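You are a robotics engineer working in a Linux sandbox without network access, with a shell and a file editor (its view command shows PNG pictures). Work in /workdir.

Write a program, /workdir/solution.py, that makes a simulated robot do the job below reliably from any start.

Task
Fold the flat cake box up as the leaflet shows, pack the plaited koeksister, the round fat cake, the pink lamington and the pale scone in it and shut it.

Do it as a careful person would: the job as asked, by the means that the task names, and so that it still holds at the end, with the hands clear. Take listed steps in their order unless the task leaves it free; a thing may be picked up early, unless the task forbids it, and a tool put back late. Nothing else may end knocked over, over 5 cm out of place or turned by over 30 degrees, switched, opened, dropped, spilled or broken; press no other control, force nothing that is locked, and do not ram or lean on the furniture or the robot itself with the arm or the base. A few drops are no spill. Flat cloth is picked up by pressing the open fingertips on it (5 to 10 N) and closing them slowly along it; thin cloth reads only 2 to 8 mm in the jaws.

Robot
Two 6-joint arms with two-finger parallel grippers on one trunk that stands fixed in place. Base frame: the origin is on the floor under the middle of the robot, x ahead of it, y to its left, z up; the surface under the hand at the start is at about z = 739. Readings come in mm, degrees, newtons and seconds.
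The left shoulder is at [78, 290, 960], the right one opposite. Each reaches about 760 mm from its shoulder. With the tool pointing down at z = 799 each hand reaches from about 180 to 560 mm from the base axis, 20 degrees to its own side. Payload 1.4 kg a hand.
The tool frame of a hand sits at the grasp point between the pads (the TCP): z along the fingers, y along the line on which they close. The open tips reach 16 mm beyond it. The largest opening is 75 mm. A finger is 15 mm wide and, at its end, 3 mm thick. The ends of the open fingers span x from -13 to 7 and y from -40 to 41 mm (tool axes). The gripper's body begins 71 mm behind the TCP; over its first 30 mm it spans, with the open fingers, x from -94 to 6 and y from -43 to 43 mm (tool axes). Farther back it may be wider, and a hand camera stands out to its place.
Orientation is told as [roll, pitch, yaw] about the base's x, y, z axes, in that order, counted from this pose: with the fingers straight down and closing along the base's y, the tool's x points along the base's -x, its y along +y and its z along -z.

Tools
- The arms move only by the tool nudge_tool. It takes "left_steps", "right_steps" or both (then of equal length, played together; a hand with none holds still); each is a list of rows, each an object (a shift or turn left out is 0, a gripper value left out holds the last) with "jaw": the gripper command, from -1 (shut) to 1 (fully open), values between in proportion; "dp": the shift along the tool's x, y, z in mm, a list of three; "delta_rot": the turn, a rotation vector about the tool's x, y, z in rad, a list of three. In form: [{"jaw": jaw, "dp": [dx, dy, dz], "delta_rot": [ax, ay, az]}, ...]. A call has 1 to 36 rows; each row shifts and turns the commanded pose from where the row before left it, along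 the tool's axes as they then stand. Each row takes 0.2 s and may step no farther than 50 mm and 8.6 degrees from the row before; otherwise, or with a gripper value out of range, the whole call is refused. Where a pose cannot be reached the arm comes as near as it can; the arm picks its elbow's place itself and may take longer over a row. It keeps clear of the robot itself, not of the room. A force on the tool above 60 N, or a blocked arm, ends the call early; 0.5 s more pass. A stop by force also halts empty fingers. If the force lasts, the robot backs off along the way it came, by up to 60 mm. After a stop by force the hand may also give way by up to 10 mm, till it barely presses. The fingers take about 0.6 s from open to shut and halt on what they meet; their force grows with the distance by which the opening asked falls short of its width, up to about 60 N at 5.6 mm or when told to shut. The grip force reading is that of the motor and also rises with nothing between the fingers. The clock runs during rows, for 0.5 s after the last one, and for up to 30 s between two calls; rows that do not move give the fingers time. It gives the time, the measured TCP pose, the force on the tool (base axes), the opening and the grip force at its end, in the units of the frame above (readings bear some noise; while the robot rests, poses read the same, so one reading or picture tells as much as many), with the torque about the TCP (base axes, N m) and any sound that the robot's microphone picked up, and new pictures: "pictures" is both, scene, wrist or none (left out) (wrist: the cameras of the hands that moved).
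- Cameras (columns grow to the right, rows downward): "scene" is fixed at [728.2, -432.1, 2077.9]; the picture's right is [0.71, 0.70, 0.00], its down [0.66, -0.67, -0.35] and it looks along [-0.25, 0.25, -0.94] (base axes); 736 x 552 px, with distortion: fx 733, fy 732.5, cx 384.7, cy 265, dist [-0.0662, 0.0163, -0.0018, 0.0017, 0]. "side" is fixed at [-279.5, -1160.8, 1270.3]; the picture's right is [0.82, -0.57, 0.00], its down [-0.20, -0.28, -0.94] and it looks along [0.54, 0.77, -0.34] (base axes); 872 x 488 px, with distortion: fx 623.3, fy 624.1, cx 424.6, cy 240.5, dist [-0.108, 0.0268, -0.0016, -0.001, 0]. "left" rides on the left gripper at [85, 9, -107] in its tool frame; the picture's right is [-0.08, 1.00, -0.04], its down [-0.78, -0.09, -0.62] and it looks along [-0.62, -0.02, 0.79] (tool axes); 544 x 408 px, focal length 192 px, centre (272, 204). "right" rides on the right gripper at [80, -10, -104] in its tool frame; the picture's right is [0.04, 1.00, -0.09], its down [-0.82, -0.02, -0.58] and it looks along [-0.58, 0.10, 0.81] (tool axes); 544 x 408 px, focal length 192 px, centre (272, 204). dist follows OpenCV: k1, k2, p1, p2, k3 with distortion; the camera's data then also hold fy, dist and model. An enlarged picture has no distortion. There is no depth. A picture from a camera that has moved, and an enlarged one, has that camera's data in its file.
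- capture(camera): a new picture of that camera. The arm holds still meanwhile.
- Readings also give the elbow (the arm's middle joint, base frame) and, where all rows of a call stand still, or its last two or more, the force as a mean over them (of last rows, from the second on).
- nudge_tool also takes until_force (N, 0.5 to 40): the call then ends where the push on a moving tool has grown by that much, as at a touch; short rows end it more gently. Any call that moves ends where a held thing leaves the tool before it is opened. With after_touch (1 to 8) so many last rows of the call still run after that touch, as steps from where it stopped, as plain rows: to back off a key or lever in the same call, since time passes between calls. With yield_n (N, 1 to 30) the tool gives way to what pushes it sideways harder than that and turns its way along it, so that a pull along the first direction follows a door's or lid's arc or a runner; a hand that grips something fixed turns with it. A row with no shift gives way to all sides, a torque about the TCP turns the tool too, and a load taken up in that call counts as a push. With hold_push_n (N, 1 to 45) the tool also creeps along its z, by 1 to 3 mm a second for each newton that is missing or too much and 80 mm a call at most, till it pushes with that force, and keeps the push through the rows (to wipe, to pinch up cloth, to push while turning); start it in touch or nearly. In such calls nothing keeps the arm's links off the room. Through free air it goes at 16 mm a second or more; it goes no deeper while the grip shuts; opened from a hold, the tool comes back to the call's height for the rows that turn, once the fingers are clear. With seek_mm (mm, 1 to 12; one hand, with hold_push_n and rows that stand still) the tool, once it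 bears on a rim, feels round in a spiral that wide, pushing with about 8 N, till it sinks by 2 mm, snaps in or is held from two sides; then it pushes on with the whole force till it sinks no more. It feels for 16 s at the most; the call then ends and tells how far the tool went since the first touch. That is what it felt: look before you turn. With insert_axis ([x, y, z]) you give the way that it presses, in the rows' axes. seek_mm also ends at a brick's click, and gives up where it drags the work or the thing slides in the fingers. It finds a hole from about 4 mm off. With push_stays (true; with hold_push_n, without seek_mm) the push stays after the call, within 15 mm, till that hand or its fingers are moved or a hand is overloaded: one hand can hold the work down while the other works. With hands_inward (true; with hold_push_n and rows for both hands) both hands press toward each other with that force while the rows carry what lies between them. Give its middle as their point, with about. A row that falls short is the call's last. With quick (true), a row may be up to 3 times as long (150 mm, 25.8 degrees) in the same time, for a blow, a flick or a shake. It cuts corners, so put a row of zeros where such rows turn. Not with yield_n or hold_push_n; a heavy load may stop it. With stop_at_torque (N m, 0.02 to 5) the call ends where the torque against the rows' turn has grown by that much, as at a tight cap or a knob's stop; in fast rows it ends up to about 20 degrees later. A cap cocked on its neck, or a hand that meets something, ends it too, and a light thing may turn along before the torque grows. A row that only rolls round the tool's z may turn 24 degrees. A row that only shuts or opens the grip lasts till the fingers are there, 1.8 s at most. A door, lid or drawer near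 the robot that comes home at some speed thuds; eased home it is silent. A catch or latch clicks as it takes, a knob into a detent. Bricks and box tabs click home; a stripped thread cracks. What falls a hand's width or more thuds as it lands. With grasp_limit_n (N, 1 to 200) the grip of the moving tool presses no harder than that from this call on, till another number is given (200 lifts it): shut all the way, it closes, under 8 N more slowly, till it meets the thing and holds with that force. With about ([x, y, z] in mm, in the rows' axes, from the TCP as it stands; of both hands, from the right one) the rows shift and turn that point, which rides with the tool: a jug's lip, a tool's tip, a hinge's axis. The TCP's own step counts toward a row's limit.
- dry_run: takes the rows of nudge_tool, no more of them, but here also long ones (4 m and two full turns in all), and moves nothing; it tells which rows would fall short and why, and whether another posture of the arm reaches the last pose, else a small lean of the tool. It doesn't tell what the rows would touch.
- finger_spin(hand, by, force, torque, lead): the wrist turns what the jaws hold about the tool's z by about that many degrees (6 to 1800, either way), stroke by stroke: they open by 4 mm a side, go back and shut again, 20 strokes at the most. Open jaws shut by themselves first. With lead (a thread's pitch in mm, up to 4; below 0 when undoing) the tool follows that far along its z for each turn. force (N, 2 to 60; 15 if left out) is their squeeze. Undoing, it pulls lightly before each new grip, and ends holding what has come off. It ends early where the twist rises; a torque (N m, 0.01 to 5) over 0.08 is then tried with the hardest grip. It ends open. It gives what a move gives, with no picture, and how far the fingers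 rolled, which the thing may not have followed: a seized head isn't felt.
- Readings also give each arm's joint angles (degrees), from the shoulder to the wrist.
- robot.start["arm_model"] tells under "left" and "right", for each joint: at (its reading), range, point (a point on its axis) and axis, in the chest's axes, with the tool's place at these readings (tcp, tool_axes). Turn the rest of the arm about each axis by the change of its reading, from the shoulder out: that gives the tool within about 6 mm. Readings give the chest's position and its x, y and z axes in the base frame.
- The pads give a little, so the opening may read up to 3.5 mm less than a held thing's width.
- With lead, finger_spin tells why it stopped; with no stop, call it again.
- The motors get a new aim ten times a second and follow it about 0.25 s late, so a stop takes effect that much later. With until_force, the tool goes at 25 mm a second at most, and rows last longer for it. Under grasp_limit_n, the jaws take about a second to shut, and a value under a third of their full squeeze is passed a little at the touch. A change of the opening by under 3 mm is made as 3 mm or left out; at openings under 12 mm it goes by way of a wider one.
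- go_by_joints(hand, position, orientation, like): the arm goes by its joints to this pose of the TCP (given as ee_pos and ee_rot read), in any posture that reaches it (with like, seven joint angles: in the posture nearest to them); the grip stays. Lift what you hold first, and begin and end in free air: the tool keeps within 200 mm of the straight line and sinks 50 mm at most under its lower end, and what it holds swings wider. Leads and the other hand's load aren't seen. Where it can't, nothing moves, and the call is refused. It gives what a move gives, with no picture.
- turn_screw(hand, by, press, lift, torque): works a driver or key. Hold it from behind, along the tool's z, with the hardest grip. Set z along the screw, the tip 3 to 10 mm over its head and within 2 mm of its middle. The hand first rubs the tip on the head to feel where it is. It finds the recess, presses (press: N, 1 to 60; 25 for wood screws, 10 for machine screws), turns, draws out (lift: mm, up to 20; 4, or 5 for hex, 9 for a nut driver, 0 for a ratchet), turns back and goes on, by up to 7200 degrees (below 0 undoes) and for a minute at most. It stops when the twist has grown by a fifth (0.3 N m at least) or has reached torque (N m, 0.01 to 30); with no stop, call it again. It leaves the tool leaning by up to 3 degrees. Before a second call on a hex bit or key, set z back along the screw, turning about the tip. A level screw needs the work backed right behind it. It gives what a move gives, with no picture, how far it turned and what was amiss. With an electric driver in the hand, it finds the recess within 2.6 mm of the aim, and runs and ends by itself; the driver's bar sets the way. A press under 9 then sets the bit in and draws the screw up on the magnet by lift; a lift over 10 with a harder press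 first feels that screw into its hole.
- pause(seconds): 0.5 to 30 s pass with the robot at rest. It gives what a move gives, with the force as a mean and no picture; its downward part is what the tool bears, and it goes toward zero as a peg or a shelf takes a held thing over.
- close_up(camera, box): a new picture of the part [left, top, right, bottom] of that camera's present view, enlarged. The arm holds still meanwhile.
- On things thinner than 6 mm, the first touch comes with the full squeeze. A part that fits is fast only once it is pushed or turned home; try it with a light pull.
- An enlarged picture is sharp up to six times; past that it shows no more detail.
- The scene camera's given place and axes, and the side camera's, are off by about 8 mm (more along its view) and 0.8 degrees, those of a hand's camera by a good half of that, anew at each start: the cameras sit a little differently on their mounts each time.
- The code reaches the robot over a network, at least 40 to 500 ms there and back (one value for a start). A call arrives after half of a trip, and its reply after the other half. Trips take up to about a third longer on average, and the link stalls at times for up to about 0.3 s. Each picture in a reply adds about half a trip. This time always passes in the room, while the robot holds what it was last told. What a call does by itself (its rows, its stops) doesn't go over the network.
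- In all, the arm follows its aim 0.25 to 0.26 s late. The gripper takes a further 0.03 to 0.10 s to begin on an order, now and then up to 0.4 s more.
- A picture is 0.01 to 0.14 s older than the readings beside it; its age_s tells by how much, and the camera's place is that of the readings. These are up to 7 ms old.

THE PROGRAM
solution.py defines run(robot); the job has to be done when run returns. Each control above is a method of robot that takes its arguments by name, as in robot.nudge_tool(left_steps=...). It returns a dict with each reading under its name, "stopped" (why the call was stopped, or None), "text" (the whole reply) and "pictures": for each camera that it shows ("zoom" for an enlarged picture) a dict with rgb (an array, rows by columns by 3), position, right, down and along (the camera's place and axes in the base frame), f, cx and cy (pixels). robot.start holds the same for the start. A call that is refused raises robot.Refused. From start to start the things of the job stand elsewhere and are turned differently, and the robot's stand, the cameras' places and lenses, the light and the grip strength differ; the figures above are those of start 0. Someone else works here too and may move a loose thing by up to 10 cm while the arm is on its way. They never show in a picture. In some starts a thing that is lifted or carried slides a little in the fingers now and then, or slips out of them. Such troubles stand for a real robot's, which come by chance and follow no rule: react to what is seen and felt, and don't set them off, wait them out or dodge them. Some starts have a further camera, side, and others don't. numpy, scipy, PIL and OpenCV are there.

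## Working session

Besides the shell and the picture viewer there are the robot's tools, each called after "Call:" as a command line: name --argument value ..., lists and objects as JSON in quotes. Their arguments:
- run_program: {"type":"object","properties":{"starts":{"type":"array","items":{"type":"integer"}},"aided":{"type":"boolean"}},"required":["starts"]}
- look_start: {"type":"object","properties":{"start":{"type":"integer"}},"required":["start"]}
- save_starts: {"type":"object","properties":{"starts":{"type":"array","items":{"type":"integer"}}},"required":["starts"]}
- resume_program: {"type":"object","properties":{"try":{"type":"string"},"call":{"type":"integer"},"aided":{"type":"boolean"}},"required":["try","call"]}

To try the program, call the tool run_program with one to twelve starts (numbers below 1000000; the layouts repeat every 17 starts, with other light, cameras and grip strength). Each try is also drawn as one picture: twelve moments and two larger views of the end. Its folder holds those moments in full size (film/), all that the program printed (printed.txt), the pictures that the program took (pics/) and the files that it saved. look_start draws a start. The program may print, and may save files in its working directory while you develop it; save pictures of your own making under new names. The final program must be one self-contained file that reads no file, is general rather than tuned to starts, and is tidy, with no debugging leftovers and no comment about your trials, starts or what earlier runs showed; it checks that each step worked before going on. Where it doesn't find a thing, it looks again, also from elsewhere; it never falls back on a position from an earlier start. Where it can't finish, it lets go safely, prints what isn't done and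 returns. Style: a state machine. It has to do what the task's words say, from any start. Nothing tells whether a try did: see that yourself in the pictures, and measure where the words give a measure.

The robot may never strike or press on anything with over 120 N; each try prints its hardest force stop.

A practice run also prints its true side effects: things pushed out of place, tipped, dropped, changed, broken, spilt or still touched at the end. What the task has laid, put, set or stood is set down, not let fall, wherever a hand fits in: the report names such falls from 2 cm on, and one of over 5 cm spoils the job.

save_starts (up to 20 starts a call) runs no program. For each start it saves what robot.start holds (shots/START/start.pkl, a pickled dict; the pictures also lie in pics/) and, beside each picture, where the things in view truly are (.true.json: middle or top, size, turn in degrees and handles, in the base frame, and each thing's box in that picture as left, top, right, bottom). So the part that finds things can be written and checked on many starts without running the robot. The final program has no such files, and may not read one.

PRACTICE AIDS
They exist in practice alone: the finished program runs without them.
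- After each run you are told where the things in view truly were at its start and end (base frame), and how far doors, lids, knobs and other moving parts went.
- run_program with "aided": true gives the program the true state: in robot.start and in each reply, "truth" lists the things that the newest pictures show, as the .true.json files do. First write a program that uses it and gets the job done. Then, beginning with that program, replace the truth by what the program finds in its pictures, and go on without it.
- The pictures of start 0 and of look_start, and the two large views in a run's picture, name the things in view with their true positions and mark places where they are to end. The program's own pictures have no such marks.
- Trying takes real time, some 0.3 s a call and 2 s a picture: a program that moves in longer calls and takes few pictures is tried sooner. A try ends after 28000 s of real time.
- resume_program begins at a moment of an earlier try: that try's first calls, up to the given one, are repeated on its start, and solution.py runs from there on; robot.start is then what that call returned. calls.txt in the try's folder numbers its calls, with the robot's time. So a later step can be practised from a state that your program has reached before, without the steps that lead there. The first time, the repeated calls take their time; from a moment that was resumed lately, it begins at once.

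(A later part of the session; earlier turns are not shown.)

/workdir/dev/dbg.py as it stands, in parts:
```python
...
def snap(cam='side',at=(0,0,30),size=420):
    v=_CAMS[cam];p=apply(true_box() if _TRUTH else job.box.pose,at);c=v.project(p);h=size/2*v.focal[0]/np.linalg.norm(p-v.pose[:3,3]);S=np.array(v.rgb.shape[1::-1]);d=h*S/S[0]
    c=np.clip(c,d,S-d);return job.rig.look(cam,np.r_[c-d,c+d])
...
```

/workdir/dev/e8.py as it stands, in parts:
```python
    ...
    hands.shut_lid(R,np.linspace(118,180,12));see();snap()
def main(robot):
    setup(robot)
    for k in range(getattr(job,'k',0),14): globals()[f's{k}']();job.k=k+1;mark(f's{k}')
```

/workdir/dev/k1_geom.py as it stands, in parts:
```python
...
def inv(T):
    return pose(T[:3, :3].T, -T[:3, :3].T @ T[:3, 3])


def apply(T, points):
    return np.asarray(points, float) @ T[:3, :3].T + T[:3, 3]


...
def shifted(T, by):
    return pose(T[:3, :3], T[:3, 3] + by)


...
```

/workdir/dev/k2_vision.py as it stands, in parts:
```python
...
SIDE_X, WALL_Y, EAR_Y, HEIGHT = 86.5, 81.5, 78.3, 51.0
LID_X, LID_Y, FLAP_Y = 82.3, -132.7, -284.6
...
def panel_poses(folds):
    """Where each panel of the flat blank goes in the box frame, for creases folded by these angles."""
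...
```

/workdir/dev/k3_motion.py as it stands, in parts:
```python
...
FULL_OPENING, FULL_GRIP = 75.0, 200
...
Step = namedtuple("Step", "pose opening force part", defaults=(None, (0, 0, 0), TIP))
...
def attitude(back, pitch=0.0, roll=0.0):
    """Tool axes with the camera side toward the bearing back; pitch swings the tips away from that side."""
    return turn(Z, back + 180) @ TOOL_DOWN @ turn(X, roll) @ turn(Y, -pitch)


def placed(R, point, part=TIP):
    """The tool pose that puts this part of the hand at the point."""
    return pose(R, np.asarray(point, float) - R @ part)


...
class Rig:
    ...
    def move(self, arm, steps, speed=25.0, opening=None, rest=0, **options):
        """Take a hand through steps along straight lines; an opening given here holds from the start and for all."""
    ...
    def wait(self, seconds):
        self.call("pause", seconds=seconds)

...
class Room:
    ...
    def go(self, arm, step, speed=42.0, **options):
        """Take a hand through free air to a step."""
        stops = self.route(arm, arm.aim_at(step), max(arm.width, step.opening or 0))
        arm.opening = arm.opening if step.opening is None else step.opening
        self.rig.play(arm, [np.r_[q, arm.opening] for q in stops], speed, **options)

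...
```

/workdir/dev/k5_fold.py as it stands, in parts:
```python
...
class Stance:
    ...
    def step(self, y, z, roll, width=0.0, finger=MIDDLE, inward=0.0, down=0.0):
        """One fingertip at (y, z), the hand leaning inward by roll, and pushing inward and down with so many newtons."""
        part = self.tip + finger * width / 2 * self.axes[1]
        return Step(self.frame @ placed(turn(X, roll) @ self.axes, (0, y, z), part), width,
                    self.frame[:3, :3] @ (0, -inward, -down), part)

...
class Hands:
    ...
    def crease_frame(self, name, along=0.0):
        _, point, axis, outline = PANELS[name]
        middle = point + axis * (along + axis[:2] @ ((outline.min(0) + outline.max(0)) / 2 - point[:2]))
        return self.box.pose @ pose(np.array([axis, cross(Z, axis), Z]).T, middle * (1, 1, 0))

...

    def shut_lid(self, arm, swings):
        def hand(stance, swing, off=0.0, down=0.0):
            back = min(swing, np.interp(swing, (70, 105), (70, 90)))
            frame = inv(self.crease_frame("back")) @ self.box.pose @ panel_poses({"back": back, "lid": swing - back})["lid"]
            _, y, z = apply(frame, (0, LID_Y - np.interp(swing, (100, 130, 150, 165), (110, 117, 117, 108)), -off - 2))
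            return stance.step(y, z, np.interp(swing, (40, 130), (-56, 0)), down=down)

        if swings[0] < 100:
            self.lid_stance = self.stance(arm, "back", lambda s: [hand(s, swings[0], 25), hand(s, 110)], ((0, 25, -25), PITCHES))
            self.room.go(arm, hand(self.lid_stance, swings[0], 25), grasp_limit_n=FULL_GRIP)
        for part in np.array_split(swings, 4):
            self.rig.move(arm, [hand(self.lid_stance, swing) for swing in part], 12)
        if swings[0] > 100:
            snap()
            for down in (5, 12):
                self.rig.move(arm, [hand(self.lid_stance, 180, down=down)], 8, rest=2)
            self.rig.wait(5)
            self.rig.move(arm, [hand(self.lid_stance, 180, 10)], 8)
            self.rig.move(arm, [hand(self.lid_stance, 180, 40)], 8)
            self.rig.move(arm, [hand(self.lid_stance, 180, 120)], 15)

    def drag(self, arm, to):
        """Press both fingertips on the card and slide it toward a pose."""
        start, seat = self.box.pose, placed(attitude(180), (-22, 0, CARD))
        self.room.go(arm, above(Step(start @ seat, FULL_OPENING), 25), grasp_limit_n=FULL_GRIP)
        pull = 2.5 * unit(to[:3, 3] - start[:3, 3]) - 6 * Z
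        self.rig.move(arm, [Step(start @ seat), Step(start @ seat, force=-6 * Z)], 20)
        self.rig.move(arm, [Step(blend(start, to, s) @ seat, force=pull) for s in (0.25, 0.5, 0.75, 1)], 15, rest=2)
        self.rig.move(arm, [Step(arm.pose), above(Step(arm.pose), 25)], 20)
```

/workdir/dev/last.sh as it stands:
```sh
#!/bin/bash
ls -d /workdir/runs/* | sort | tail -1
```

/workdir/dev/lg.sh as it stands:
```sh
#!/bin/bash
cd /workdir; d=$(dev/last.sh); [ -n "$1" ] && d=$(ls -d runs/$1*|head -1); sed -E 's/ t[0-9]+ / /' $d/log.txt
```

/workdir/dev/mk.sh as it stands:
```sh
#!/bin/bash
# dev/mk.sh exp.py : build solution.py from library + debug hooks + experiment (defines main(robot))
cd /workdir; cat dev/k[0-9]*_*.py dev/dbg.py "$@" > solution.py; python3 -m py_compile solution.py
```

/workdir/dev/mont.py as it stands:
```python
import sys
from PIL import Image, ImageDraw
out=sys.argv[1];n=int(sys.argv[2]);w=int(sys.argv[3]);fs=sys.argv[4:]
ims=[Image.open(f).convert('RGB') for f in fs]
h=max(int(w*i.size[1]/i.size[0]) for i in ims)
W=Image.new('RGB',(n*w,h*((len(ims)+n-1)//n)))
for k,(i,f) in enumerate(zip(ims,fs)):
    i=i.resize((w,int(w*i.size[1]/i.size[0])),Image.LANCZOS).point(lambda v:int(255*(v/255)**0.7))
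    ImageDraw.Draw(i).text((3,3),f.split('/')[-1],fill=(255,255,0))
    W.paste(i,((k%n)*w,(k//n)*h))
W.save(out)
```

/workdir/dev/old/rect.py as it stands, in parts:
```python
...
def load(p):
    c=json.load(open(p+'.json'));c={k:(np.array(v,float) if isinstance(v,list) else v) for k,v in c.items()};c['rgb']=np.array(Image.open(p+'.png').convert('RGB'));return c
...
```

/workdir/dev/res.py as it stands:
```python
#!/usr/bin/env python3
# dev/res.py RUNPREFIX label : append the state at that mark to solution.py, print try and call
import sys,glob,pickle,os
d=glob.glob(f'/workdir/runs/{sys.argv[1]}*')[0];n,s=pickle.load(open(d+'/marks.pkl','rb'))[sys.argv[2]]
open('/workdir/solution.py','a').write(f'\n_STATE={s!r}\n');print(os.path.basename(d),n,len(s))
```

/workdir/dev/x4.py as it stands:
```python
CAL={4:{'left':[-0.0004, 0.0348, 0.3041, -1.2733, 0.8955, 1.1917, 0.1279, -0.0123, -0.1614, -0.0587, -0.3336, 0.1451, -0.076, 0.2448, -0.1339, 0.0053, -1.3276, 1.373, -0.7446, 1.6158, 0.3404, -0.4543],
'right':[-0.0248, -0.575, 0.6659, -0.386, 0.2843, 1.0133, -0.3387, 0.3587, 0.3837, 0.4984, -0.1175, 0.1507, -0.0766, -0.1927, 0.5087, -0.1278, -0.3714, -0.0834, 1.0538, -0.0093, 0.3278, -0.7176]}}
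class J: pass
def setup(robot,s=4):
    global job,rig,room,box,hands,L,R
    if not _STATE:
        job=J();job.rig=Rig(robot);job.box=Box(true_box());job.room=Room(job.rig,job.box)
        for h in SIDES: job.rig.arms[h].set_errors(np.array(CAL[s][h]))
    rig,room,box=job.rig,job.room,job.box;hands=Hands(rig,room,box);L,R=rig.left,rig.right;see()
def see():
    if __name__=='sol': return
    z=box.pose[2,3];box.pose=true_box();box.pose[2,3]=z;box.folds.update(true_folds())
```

View /workdir/pics/m.png

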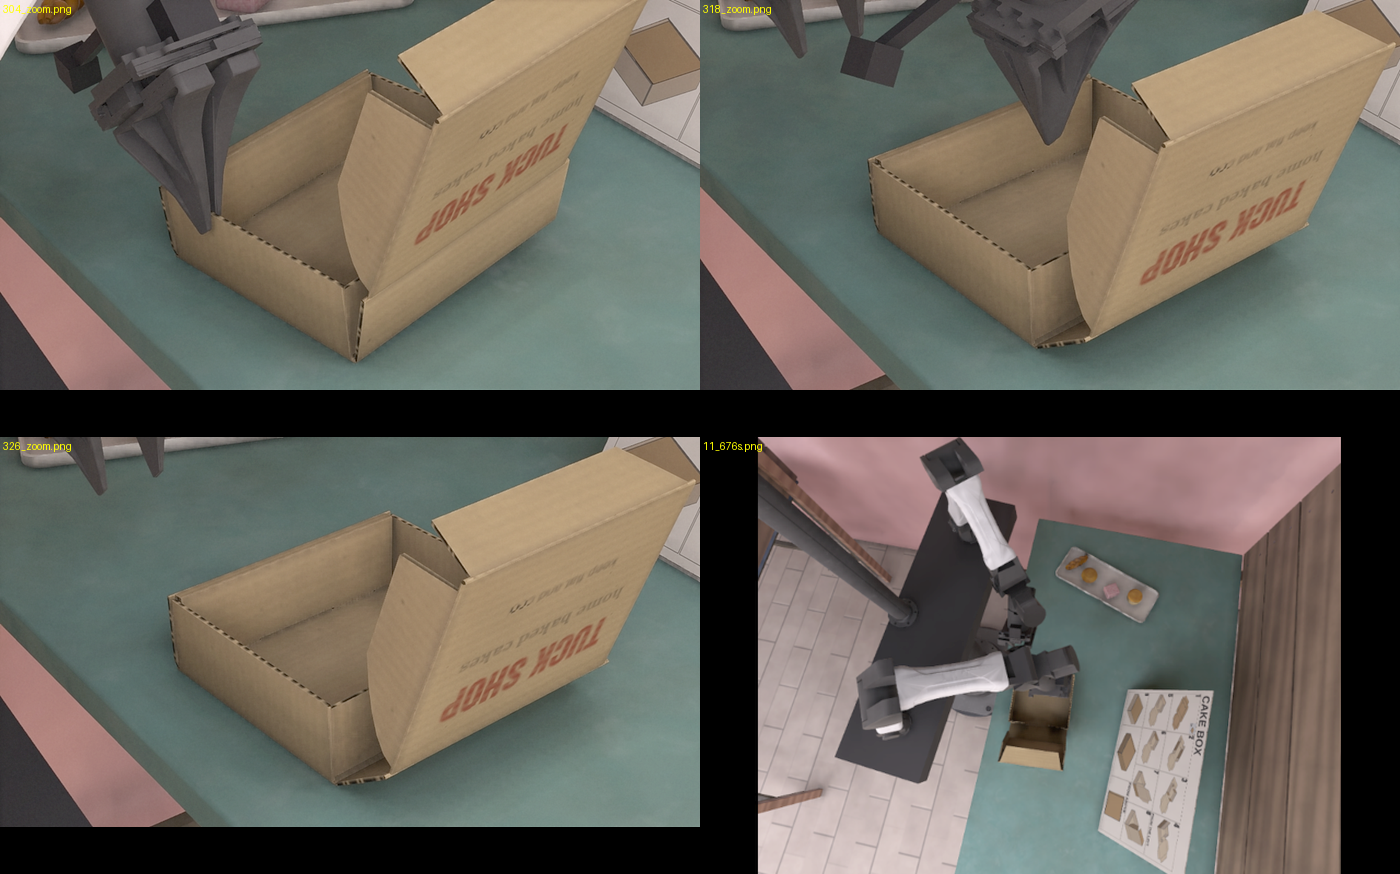

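```bash
cd /workdir
python3 - <<'E'
s=open('dev/k5_fold.py').read()
i=s.index('    def shut_lid');j=s.index('    def drag')
s=s[:i]+'''    def pin_front(self, arm):
        """Hold the box on the table by pressing on the top of its doubled wall, clear of the lid's way."""
        def steps(stance):
            return [stance.step(0, HEIGHT + 28, -15), stance.step(-1, HEIGHT + 1, -15), stance.step(-1, HEIGHT + 1, -15, down=10)]

        stance = self.stance(arm, "front", steps, ((0, -25), (20, 30, 40)))
        self.room.go(arm, steps(stance)[0], grasp_limit_n=FULL_GRIP)
        self.rig.move(arm, steps(stance)[1:], 12)
        return steps(stance)[1::-1]

    def shut_lid(self, arm):
        def hand(stance, back, lid, off=0.0, down=0.0):
            frame = inv(self.crease_frame("back")) @ self.box.pose @ panel_poses({"back": back, "lid": lid})["lid"]
            _, y, z = apply(frame, (0, LID_Y - 70, -off - 1))
            return stance.step(y, z, np.interp(back + lid, (60, 170), (-60, -10)), down=down)

        back, lid = self.box.folds["back"], self.box.folds["lid"]
        stance = self.stance(arm, "back", lambda s: [hand(s, back, lid, 35), hand(s, 90, 40), hand(s, 90, 90)], ((0, 25, -25), (20, 30, 40)))
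        self.room.go(arm, hand(stance, back, lid, 35), grasp_limit_n=FULL_GRIP)
        for fold in ((back, lid), (60, lid), (80, lid + 5), (90, lid + 15), (90, 60), (88, 68), (84, 74), (84, 80), (88, 86), (90, 90)):
            self.rig.move(arm, [hand(stance, *fold)], 12)
            if fold[1] == 80:
                snap()
        for down in (5, 12):
            self.rig.move(arm, [hand(stance, 90, 90, down=down)], 8, rest=2)
        self.rig.wait(5)
        snap()
        for off in (0, 10, 40, 120):
            self.rig.move(arm, [hand(stance, 90, 90, off)], 8)

'''+s[j:]
open('dev/k5_fold.py','w').write(s)
s=open('dev/e8.py').read()
s=s.replace('def main','''def s14():
    room.go(R,Step(placed(attitude(180),[330,-420,900]),0))
    out=hands.pin_front(L);see();hands.shut_lid(R);snap()
def main''').replace(",14): globals",",15): globals")
open('dev/e8.py','w').write(s)
E
dev/mk.sh dev/x4.py dev/e8.py; python3 dev/res.py 040 s13; python3 dev/fake.py; grep -v '^#' /tmp/fake/log.txt
```

```text
040_start4 265 6932
stance front 14.0 [ 0.  81.5  0. ] [-9.4  0.  -3.4]
stance back 14.0 [ -0.  -81.5   0. ] [ 9.4 -0.  -3.4]
== s14 289 cpu 0.8
== end 289 cpu 0.8
```

Call:
resume_program --try "040_start4" --call 265 --aided true

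```text
start 4: the program ran to its end; ended at 704 s after 17 calls; force stops 1, the hardest at 186 N; side effects: cake box lid is still touched; picture: runs/041_start4/film.png
truly, at the start (base frame, mm): flat cake box middle [428.0, -132.0, 735.0], turned -179.0 degrees; plaited koeksister middle [394.0, 350.0, 748.0], turned -134.0 degrees; flat cake box inside top [428.0, -134.0, 737.0], turned -179.0 degrees; round fat cake middle [446.0, 316.0, 752.0], turned 173.0 degrees; pink lamington middle [529.0, 281.0, 751.0], turned 37.0 degrees; pale scone middle [607.0, 281.0, 752.0], turned 91.0 degrees; flat cake box right front ear middle [314.0, -28.0, 735.0], turned to -0.0 degrees (shut 90.0, open 0.0); flat cake box right side middle [316.0, -135.0, 735.0], turned to 0.0 degrees (shut 90.0, open 0.0); flat cake box front wall middle [425.0, -25.0, 735.0], turned to -0.0 degrees (shut 90.0, open 0.0); flat cake box wall top middle [425.0, 4.0, 735.0], turned to -0.0 degrees (shut 90.0, open 0.0); flat cake box inner wall middle [424.0, 32.0, 735.0], turned to -0.0 degrees (shut 90.0, open 0.0); flat cake box right back ear middle [319.0, -242.0, 735.0], turned to 0.0 degrees (shut 90.0, open 0.0); flat cake box back wall middle [431.0, -239.0, 735.0], turned to -0.0 degrees (shut 90.0, open 0.0); flat cake box left front ear middle [537.0, -22.0, 735.0], turned to -0.0 degrees (shut 90.0, open 0.0); flat cake box left side middle [540.0, -129.0, 735.0], turned to 0.0 degrees (shut 90.0, open 0.0); enamel cake tray middle [509.0, 306.0, 740.0], turned -106.0 degrees
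truly, at the end (base frame, mm): flat cake box middle [411.0, -122.0, 735.0], turned -171.0 degrees; plaited koeksister middle [394.0, 350.0, 748.0], turned -134.0 degrees; flat cake box inside top [411.0, -123.0, 737.0], turned -171.0 degrees; round fat cake middle [446.0, 316.0, 752.0], turned 173.0 degrees; pink lamington middle [529.0, 281.0, 751.0], turned 37.0 degrees; pale scone middle [607.0, 281.0, 752.0], turned 91.0 degrees; flat cake box wall top middle [399.0, -44.0, 787.0], turned to 86.7 degrees (shut 90.0, open 0.0); flat cake box lid middle [412.0, -126.0, 783.0], turned to 92.4 degrees (shut 90.0, open 0.0); flat cake box front wall middle [399.0, -41.0, 761.0], turned to 89.5 degrees (shut 90.0, open 0.0); flat cake box inner wall middle [400.0, -48.0, 762.0], turned to 92.5 degrees (shut 90.0, open 0.0); flat cake box lid flap middle [401.0, -56.0, 758.0], turned to 100.5 degrees (shut 90.0, open 0.0); flat cake box back wall middle [423.0, -202.0, 761.0], turned to 90.4 degrees (shut 90.0, open 0.0); flat cake box right back ear middle [366.0, -207.0, 760.0], turned to 91.6 degrees (shut 90.0, open 0.0); flat cake box right lid wing middle [332.0, -136.0, 763.0], turned to 94.5 degrees (shut 90.0, open 0.0); flat cake box left back ear middle [479.0, -190.0, 760.0], turned to 91.6 degrees (shut 90.0, open 0.0); flat cake box right side middle [326.0, -135.0, 761.0], turned to 91.5 degrees (shut 90.0, open 0.0)
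truly, parts that move: flat cake box right front ear turns from 90 (shut) to 0 (open) degrees: -0 at the start, -0 to -0 on the way, -0 at the end; flat cake box right side turns from 90 (shut) to 0 (open) degrees: 0 at the start, 0 to 91.5 on the way, 91.5 at the end; flat cake box front wall turns from 90 (shut) to 0 (open) degrees: -0 at the start, -0 to 89.6 on the way, 89.5 at the end; flat cake box wall top turns from 90 (shut) to 0 (open) degrees: -0 at the start, -0 to 86.8 on the way, 86.7 at the end; flat cake box inner wall turns from 90 (shut) to 0 (open) degrees: -0 at the start, -0 to 92.5 on the way, 92.5 at the end; flat cake box right back ear turns from 90 (shut) to 0 (open) degrees: 0 at the start, 0 to 116.7 on the way, 91.6 at the end; flat cake box back wall turns from 90 (shut) to 0 (open) degrees: -0 at the start, -0 to 90.4 on the way, 90.4 at the end; flat cake box left front ear turns from 90 (shut) to 0 (open) degrees: -0 at the start, -0 to 89.6 on the way, 89.6 at the end
y
    raise Trouble("the %s arm stopped: %s" % (arm.side, reply["stopped"] or "out of reach"))
<run_path>.Trouble: the right arm stopped: stopped in row 6 (right hand): the force on the tool passed its limit at 186 N (the readings are from after the stop); the commanded pose is now the measured one
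```

```bash
cd /workdir && dev/lg.sh | cut -c1-150 | head -70; python3 dev/mont.py pics/m.png 2 700 $(ls $(dev/last.sh)/pics/*zoom.png | tail -n 3) $(dev/last.sh)/film/11*
```

```text
#266 r[-116 -286 164] F[3 -2 3] w0 g38 |409,-122 y8 F89 T87 I92 B33 L34 Fl99 nS90 fS90 nFE90 fFE90 nBE92 fBE92 nW94 fW89
stance front 14.0 [ 0.  81.5  0. ] [-9.4  0.  -3.4]
#267 l[5 84 78] F[-6 9 1] w0 g39
#268 l[7 81 56] F[0 -1 12] w0 g40
stance back 14.0 [ -0.  -81.5   0. ] [ 9.4 -0.  -3.4]
#269 r[7 -192 78] F[-4 4 2] w0 g38
#270 r[7 -159 91] F[4 -6 -2] w0 g38
#271 r[9 -111 113] F[7 -5 -2] w0 g37 B51 L43
#272 r[8 -67 111] F[1 -2 1] w0 g38 B66 L54
#273 r[6 -56 108] F[-6 -7 7] w0 g38 |410,-122 y9 B70 L57 fBE95
#274 r[6 -53 107] F[-3 -9 16] w0 g38 B71 fBE101 nW93 fW88
#275 r[6 -50 106] F[-11 -11 17] w0 g38 B73 fBE105
#276 r[6 -47 106] F[-2 -8 18] w0 g38 B74 fBE108 nW94 fW92
#277 r[6 -44 104] F[-9 -8 19] w0 g38 B76 fBE111
#279 r[6 -41 103] F[-9 -9 27] w0 g38 |410,-121 y9 B78 nBE116 fBE114
#280 r[5 -38 99] F[-8 -7 28] w0 g38 B80 fBE116 nW95
#281 r[5 -32 94] F[-9 -7 29] w0 g37 B83 L59 nBE114 nW98 fW92
#282 r[0 -21 54] F[2 0 2] w0 g38 |411,-122 y9 B90 L92 Fl101 nS92 nBE92 fBE92 nW95 STOP:stopped in row 6 (right hand): the force on the tool passed
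Traceback (most recent call last):
  File "solution.py", line 1080, in run
    main(robot)
    ~~~~^^^^^^^
  File "solution.py", line 1136, in main
    for k in range(getattr(job,'k',0),15): globals()[f's{k}']();job.k=k+1;mark(f's{k}')
                                           ~~~~~~~~~~~~~~~~~~^^
  File "solution.py", line 1133, in s14
    out=hands.pin_front(L);see();hands.shut_lid(R);snap()
                                 ~~~~~~~~~~~~~~^^^
  File "solution.py", line 1002, in shut_lid
    self.rig.move(arm, [hand(stance, 90, 90, down=down)], 8, rest=2)
    ~~~~~~~~~~~~~^^^^^^^^^^^^^^^^^^^^^^^^^^^^^^^^^^^^^^^^^^^^^^^^^^^
  File "solution.py", line 615, in move
    self.play(arm, stops[1:] or stops, speed, rest, **options)
    ~~~~~~~~~^^^^^^^^^^^^^^^^^^^^^^^^^^^^^^^^^^^^^^^^^^^^^^^^^
  File "solution.py", line 603, in play
    raise Trouble("the %s arm stopped: %s" % (arm.side, reply["stopped"] or "out of reach"))
<run_path>.Trouble: the right arm stopped: stopped in row 6 (right hand): the force on the tool passed its limit at 186 N (the readings are from after

== end 282 cpu 0.6
```

View /workdir/pics/m.png

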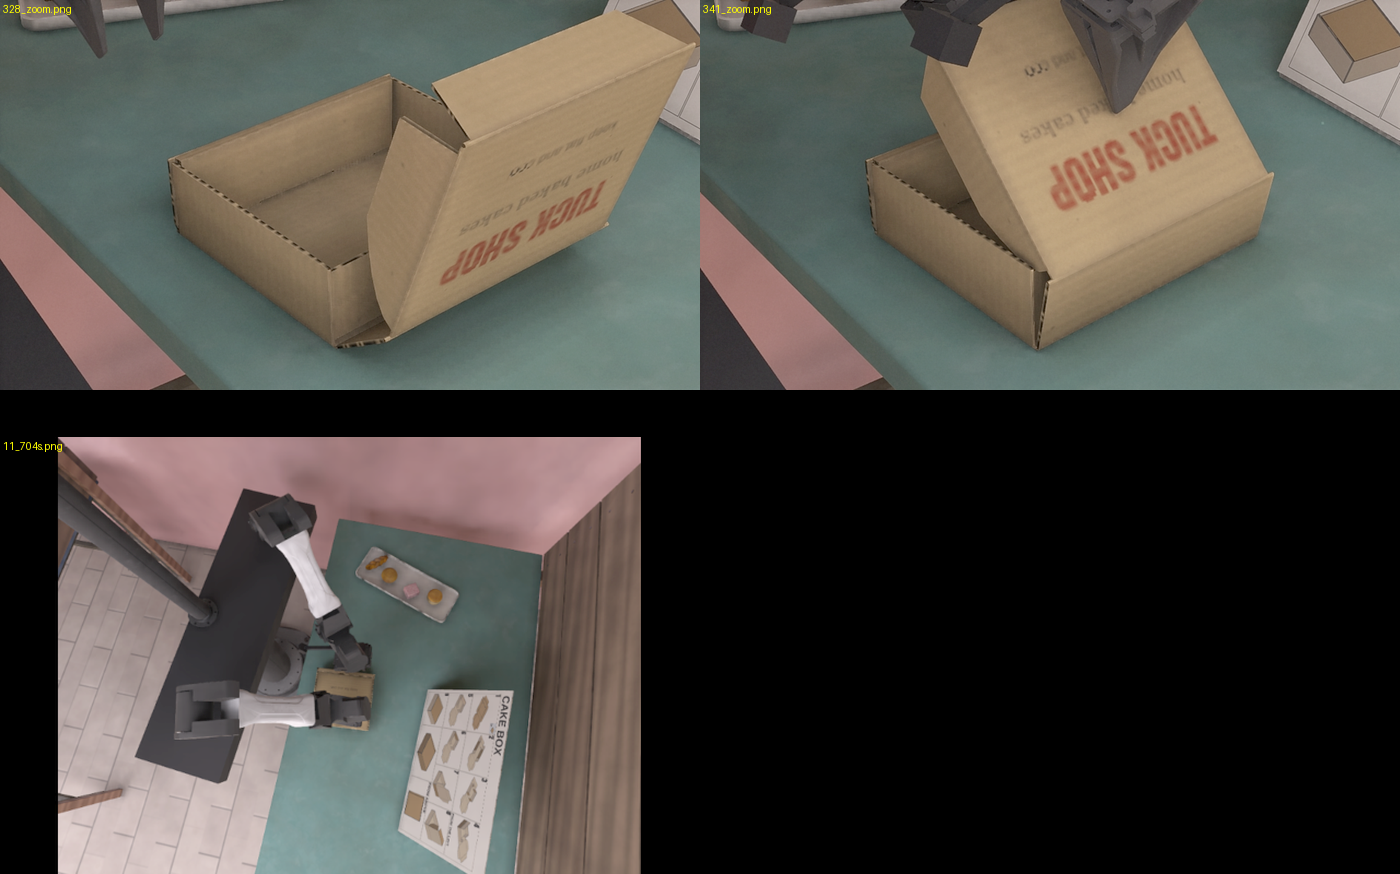

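```bash
cd /workdir
python3 - <<'E'
s=open('dev/e8.py').read()
i=s.index('def s14');j=s.index('def main')
s=s[:i]+'''def s14():
    T=R.pose
    for z in (3,8,20,50): rig.move(R,[Step(shifted(T,z*Z))],6)
    rig.move(L,[Step(shifted(L.pose,(0,20,40)))],10)
    rig.wait(10);snap()
'''+s[j:]
open('dev/e8.py','w').write(s)
E
dev/mk.sh dev/x4.py dev/e8.py; python3 dev/res.py 041 end; python3 -c "
import pickle;print(pickle.load(open('runs/041_start4/rec.pkl','rb'))[-1]['text'][:1500])"
```

```text
041_start4 282 6636
t: 704.4
left_ee_pos: [403.0, -36.8, 804.0]
left_ee_rot: [-15.5, -18.9, 17.3]
left_wrist_force: [-0.4, -0.2, 0.1]
left_mean force: [-0.26, 0.89, 11.56]
left_moment: [-0.1, -0.08, 0.0]
left_width: 0.0
left_grasp_force: 39.1
left_joint angles: [42.9, 39.8, 0.0, 93.6, 23.7, 98.0, 56.1]
left_elbow: [198.0, 171.1, 1163.1]
right_ee_pos: [410.5, -148.2, 801.2]
right_ee_rot: [8.9, -17.9, 8.4]
right_wrist_force: [1.7, -0.1, 1.6]
right_mean force: [-3.35, -7.83, 50.87]
right_moment: [0.02, -0.13, 0.02]
right_width: 0.0
right_grasp_force: 37.9
right_joint angles: [19.9, 27.7, 0.0, 113.4, 19.6, 84.7, 10.9]
right_elbow: [194.0, -252.0, 1194.0]
right joints allow a turn about the tool's z of: [110.0, -60.0]
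chest position: [0.2, 0.2, 959.9]
chest axes: [[1.0, 0.0, 0.0], [0.0, 1.0, 0.0], [0.0, 0.0, 1.0]]
stops so far: 1, the hardest at 186 N
stopped in row 6 (right hand): the force on the tool passed its limit at 186 N (the readings are from after the stop); the commanded pose is now the measured one
```

Call:
resume_program --try "041_start4" --call 282 --aided true

```text
start 4: the program ran to its end; ended at 724 s after 7 calls; force stops 1, the hardest at 186 N; side effects: cake box lid is still touched; picture: runs/042_start4/film.png
truly, at the start (base frame, mm): flat cake box middle [428.0, -132.0, 735.0], turned -179.0 degrees; plaited koeksister middle [394.0, 350.0, 748.0], turned -134.0 degrees; flat cake box inside top [428.0, -134.0, 737.0], turned -179.0 degrees; round fat cake middle [446.0, 316.0, 752.0], turned 173.0 degrees; pink lamington middle [529.0, 281.0, 751.0], turned 37.0 degrees; pale scone middle [607.0, 281.0, 752.0], turned 91.0 degrees; flat cake box right front ear middle [314.0, -28.0, 735.0], turned to -0.0 degrees (shut 90.0, open 0.0); flat cake box right side middle [316.0, -135.0, 735.0], turned to 0.0 degrees (shut 90.0, open 0.0); flat cake box front wall middle [425.0, -25.0, 735.0], turned to -0.0 degrees (shut 90.0, open 0.0); flat cake box wall top middle [425.0, 4.0, 735.0], turned to -0.0 degrees (shut 90.0, open 0.0); flat cake box inner wall middle [424.0, 32.0, 735.0], turned to -0.0 degrees (shut 90.0, open 0.0); flat cake box right back ear middle [319.0, -242.0, 735.0], turned to 0.0 degrees (shut 90.0, open 0.0); flat cake box back wall middle [431.0, -239.0, 735.0], turned to -0.0 degrees (shut 90.0, open 0.0); flat cake box left front ear middle [537.0, -22.0, 735.0], turned to -0.0 degrees (shut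 90.0, open 0.0); flat cake box left side middle [540.0, -129.0, 735.0], turned to 0.0 degrees (shut 90.0, open 0.0); enamel cake tray middle [509.0, 306.0, 740.0], turned -106.0 degrees
truly, at the end (base frame, mm): flat cake box middle [406.0, -99.0, 735.0], turned -172.0 degrees; plaited koeksister middle [394.0, 350.0, 748.0], turned -134.0 degrees; flat cake box inside top [406.0, -101.0, 737.0], turned -172.0 degrees; round fat cake middle [446.0, 316.0, 752.0], turned 173.0 degrees; pink lamington middle [529.0, 281.0, 751.0], turned 37.0 degrees; pale scone middle [607.0, 281.0, 752.0], turned 91.0 degrees; flat cake box lid middle [411.0, -136.0, 839.0], turned to 57.9 degrees (shut 90.0, open 0.0); flat cake box lid flap middle [402.0, -70.0, 875.0], turned to 98.0 degrees (shut 90.0, open 0.0); flat cake box right lid wing middle [329.0, -131.0, 827.0], turned to 94.2 degrees (shut 90.0, open 0.0); flat cake box left lid wing middle [487.0, -110.0, 827.0], turned to 98.2 degrees (shut 90.0, open 0.0); flat cake box back wall middle [417.0, -186.0, 761.0], turned to 77.9 degrees (shut 90.0, open 0.0); flat cake box right back ear middle [359.0, -185.0, 760.0], turned to 89.5 degrees (shut 90.0, open 0.0); flat cake box left back ear middle [473.0, -169.0, 760.0], turned to 89.8 degrees (shut 90.0, open 0.0); flat cake box wall top middle [395.0, -22.0, 787.0], turned to 86.7 degrees (shut 90.0, open 0.0); flat cake box right side middle [321.0, -111.0, 761.0], turned to 91.5 degrees (shut 90.0, open 0.0); flat cake box left side middle [491.0, -88.0, 761.0], turned to 91.5 degrees (shut 90.0, open 0.0)
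truly, parts that move: flat cake box right front ear turns from 90 (shut) to 0 (open) degrees: -0 at the start, -0 to -0 on the way, -0 at the end; flat cake box right side turns from 90 (shut) to 0 (open) degrees: 0 at the start, 0 to 91.5 on the way, 91.5 at the end; flat cake box front wall turns from 90 (shut) to 0 (open) degrees: -0 at the start, -0 to 89.6 on the way, 89.5 at the end; flat cake box wall top turns from 90 (shut) to 0 (open) degrees: -0 at the start, -0 to 86.8 on the way, 86.7 at the end; flat cake box inner wall turns from 90 (shut) to 0 (open) degrees: -0 at the start, -0 to 92.5 on the way, 92.5 at the end; flat cake box right back ear turns from 90 (shut) to 0 (open) degrees: 0 at the start, 0 to 116.7 on the way, 89.5 at the end; flat cake box back wall turns from 90 (shut) to 0 (open) degrees: -0 at the start, -0 to 90.4 on the way, 77.9 at the end; flat cake box left front ear turns from 90 (shut) to 0 (open) degrees: -0 at the start, -0 to -0 on the way, -0 at the end
```

```bash
cd /workdir && dev/lg.sh | cut -c1-150 | head -70; python3 dev/mont.py pics/m.png 2 700 $(ls $(dev/last.sh)/pics/*zoom.png | tail -n 1)
```

```text
#283 r[-1 -23 54] F[0 -1 0] w0 g37 |411,-122 y9 F90 T87 I92 B90 L92 Fl98 nS92 fS90 nFE90 fFE90 nBE92 fBE92 nW94 fW92
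#284 r[-2 -23 59] F[-4 -2 -1] w0 g38 L87 fW98
#285 r[-1 -27 69] F[-5 -2 1] w0 g37 |409,-119 y8 B87 L78
#286 r[-2 -47 97] F[0 0 -1] w0 g37 |406,-101 y8 B78 L58 nBE90 fBE90
#287 l[30 49 153] F[3 -4 -1] w0 g39 |406,-100 y8 fS92
#288 |406,-99 y8
== s14 289 cpu 0.4
== end 289 cpu 0.4
```

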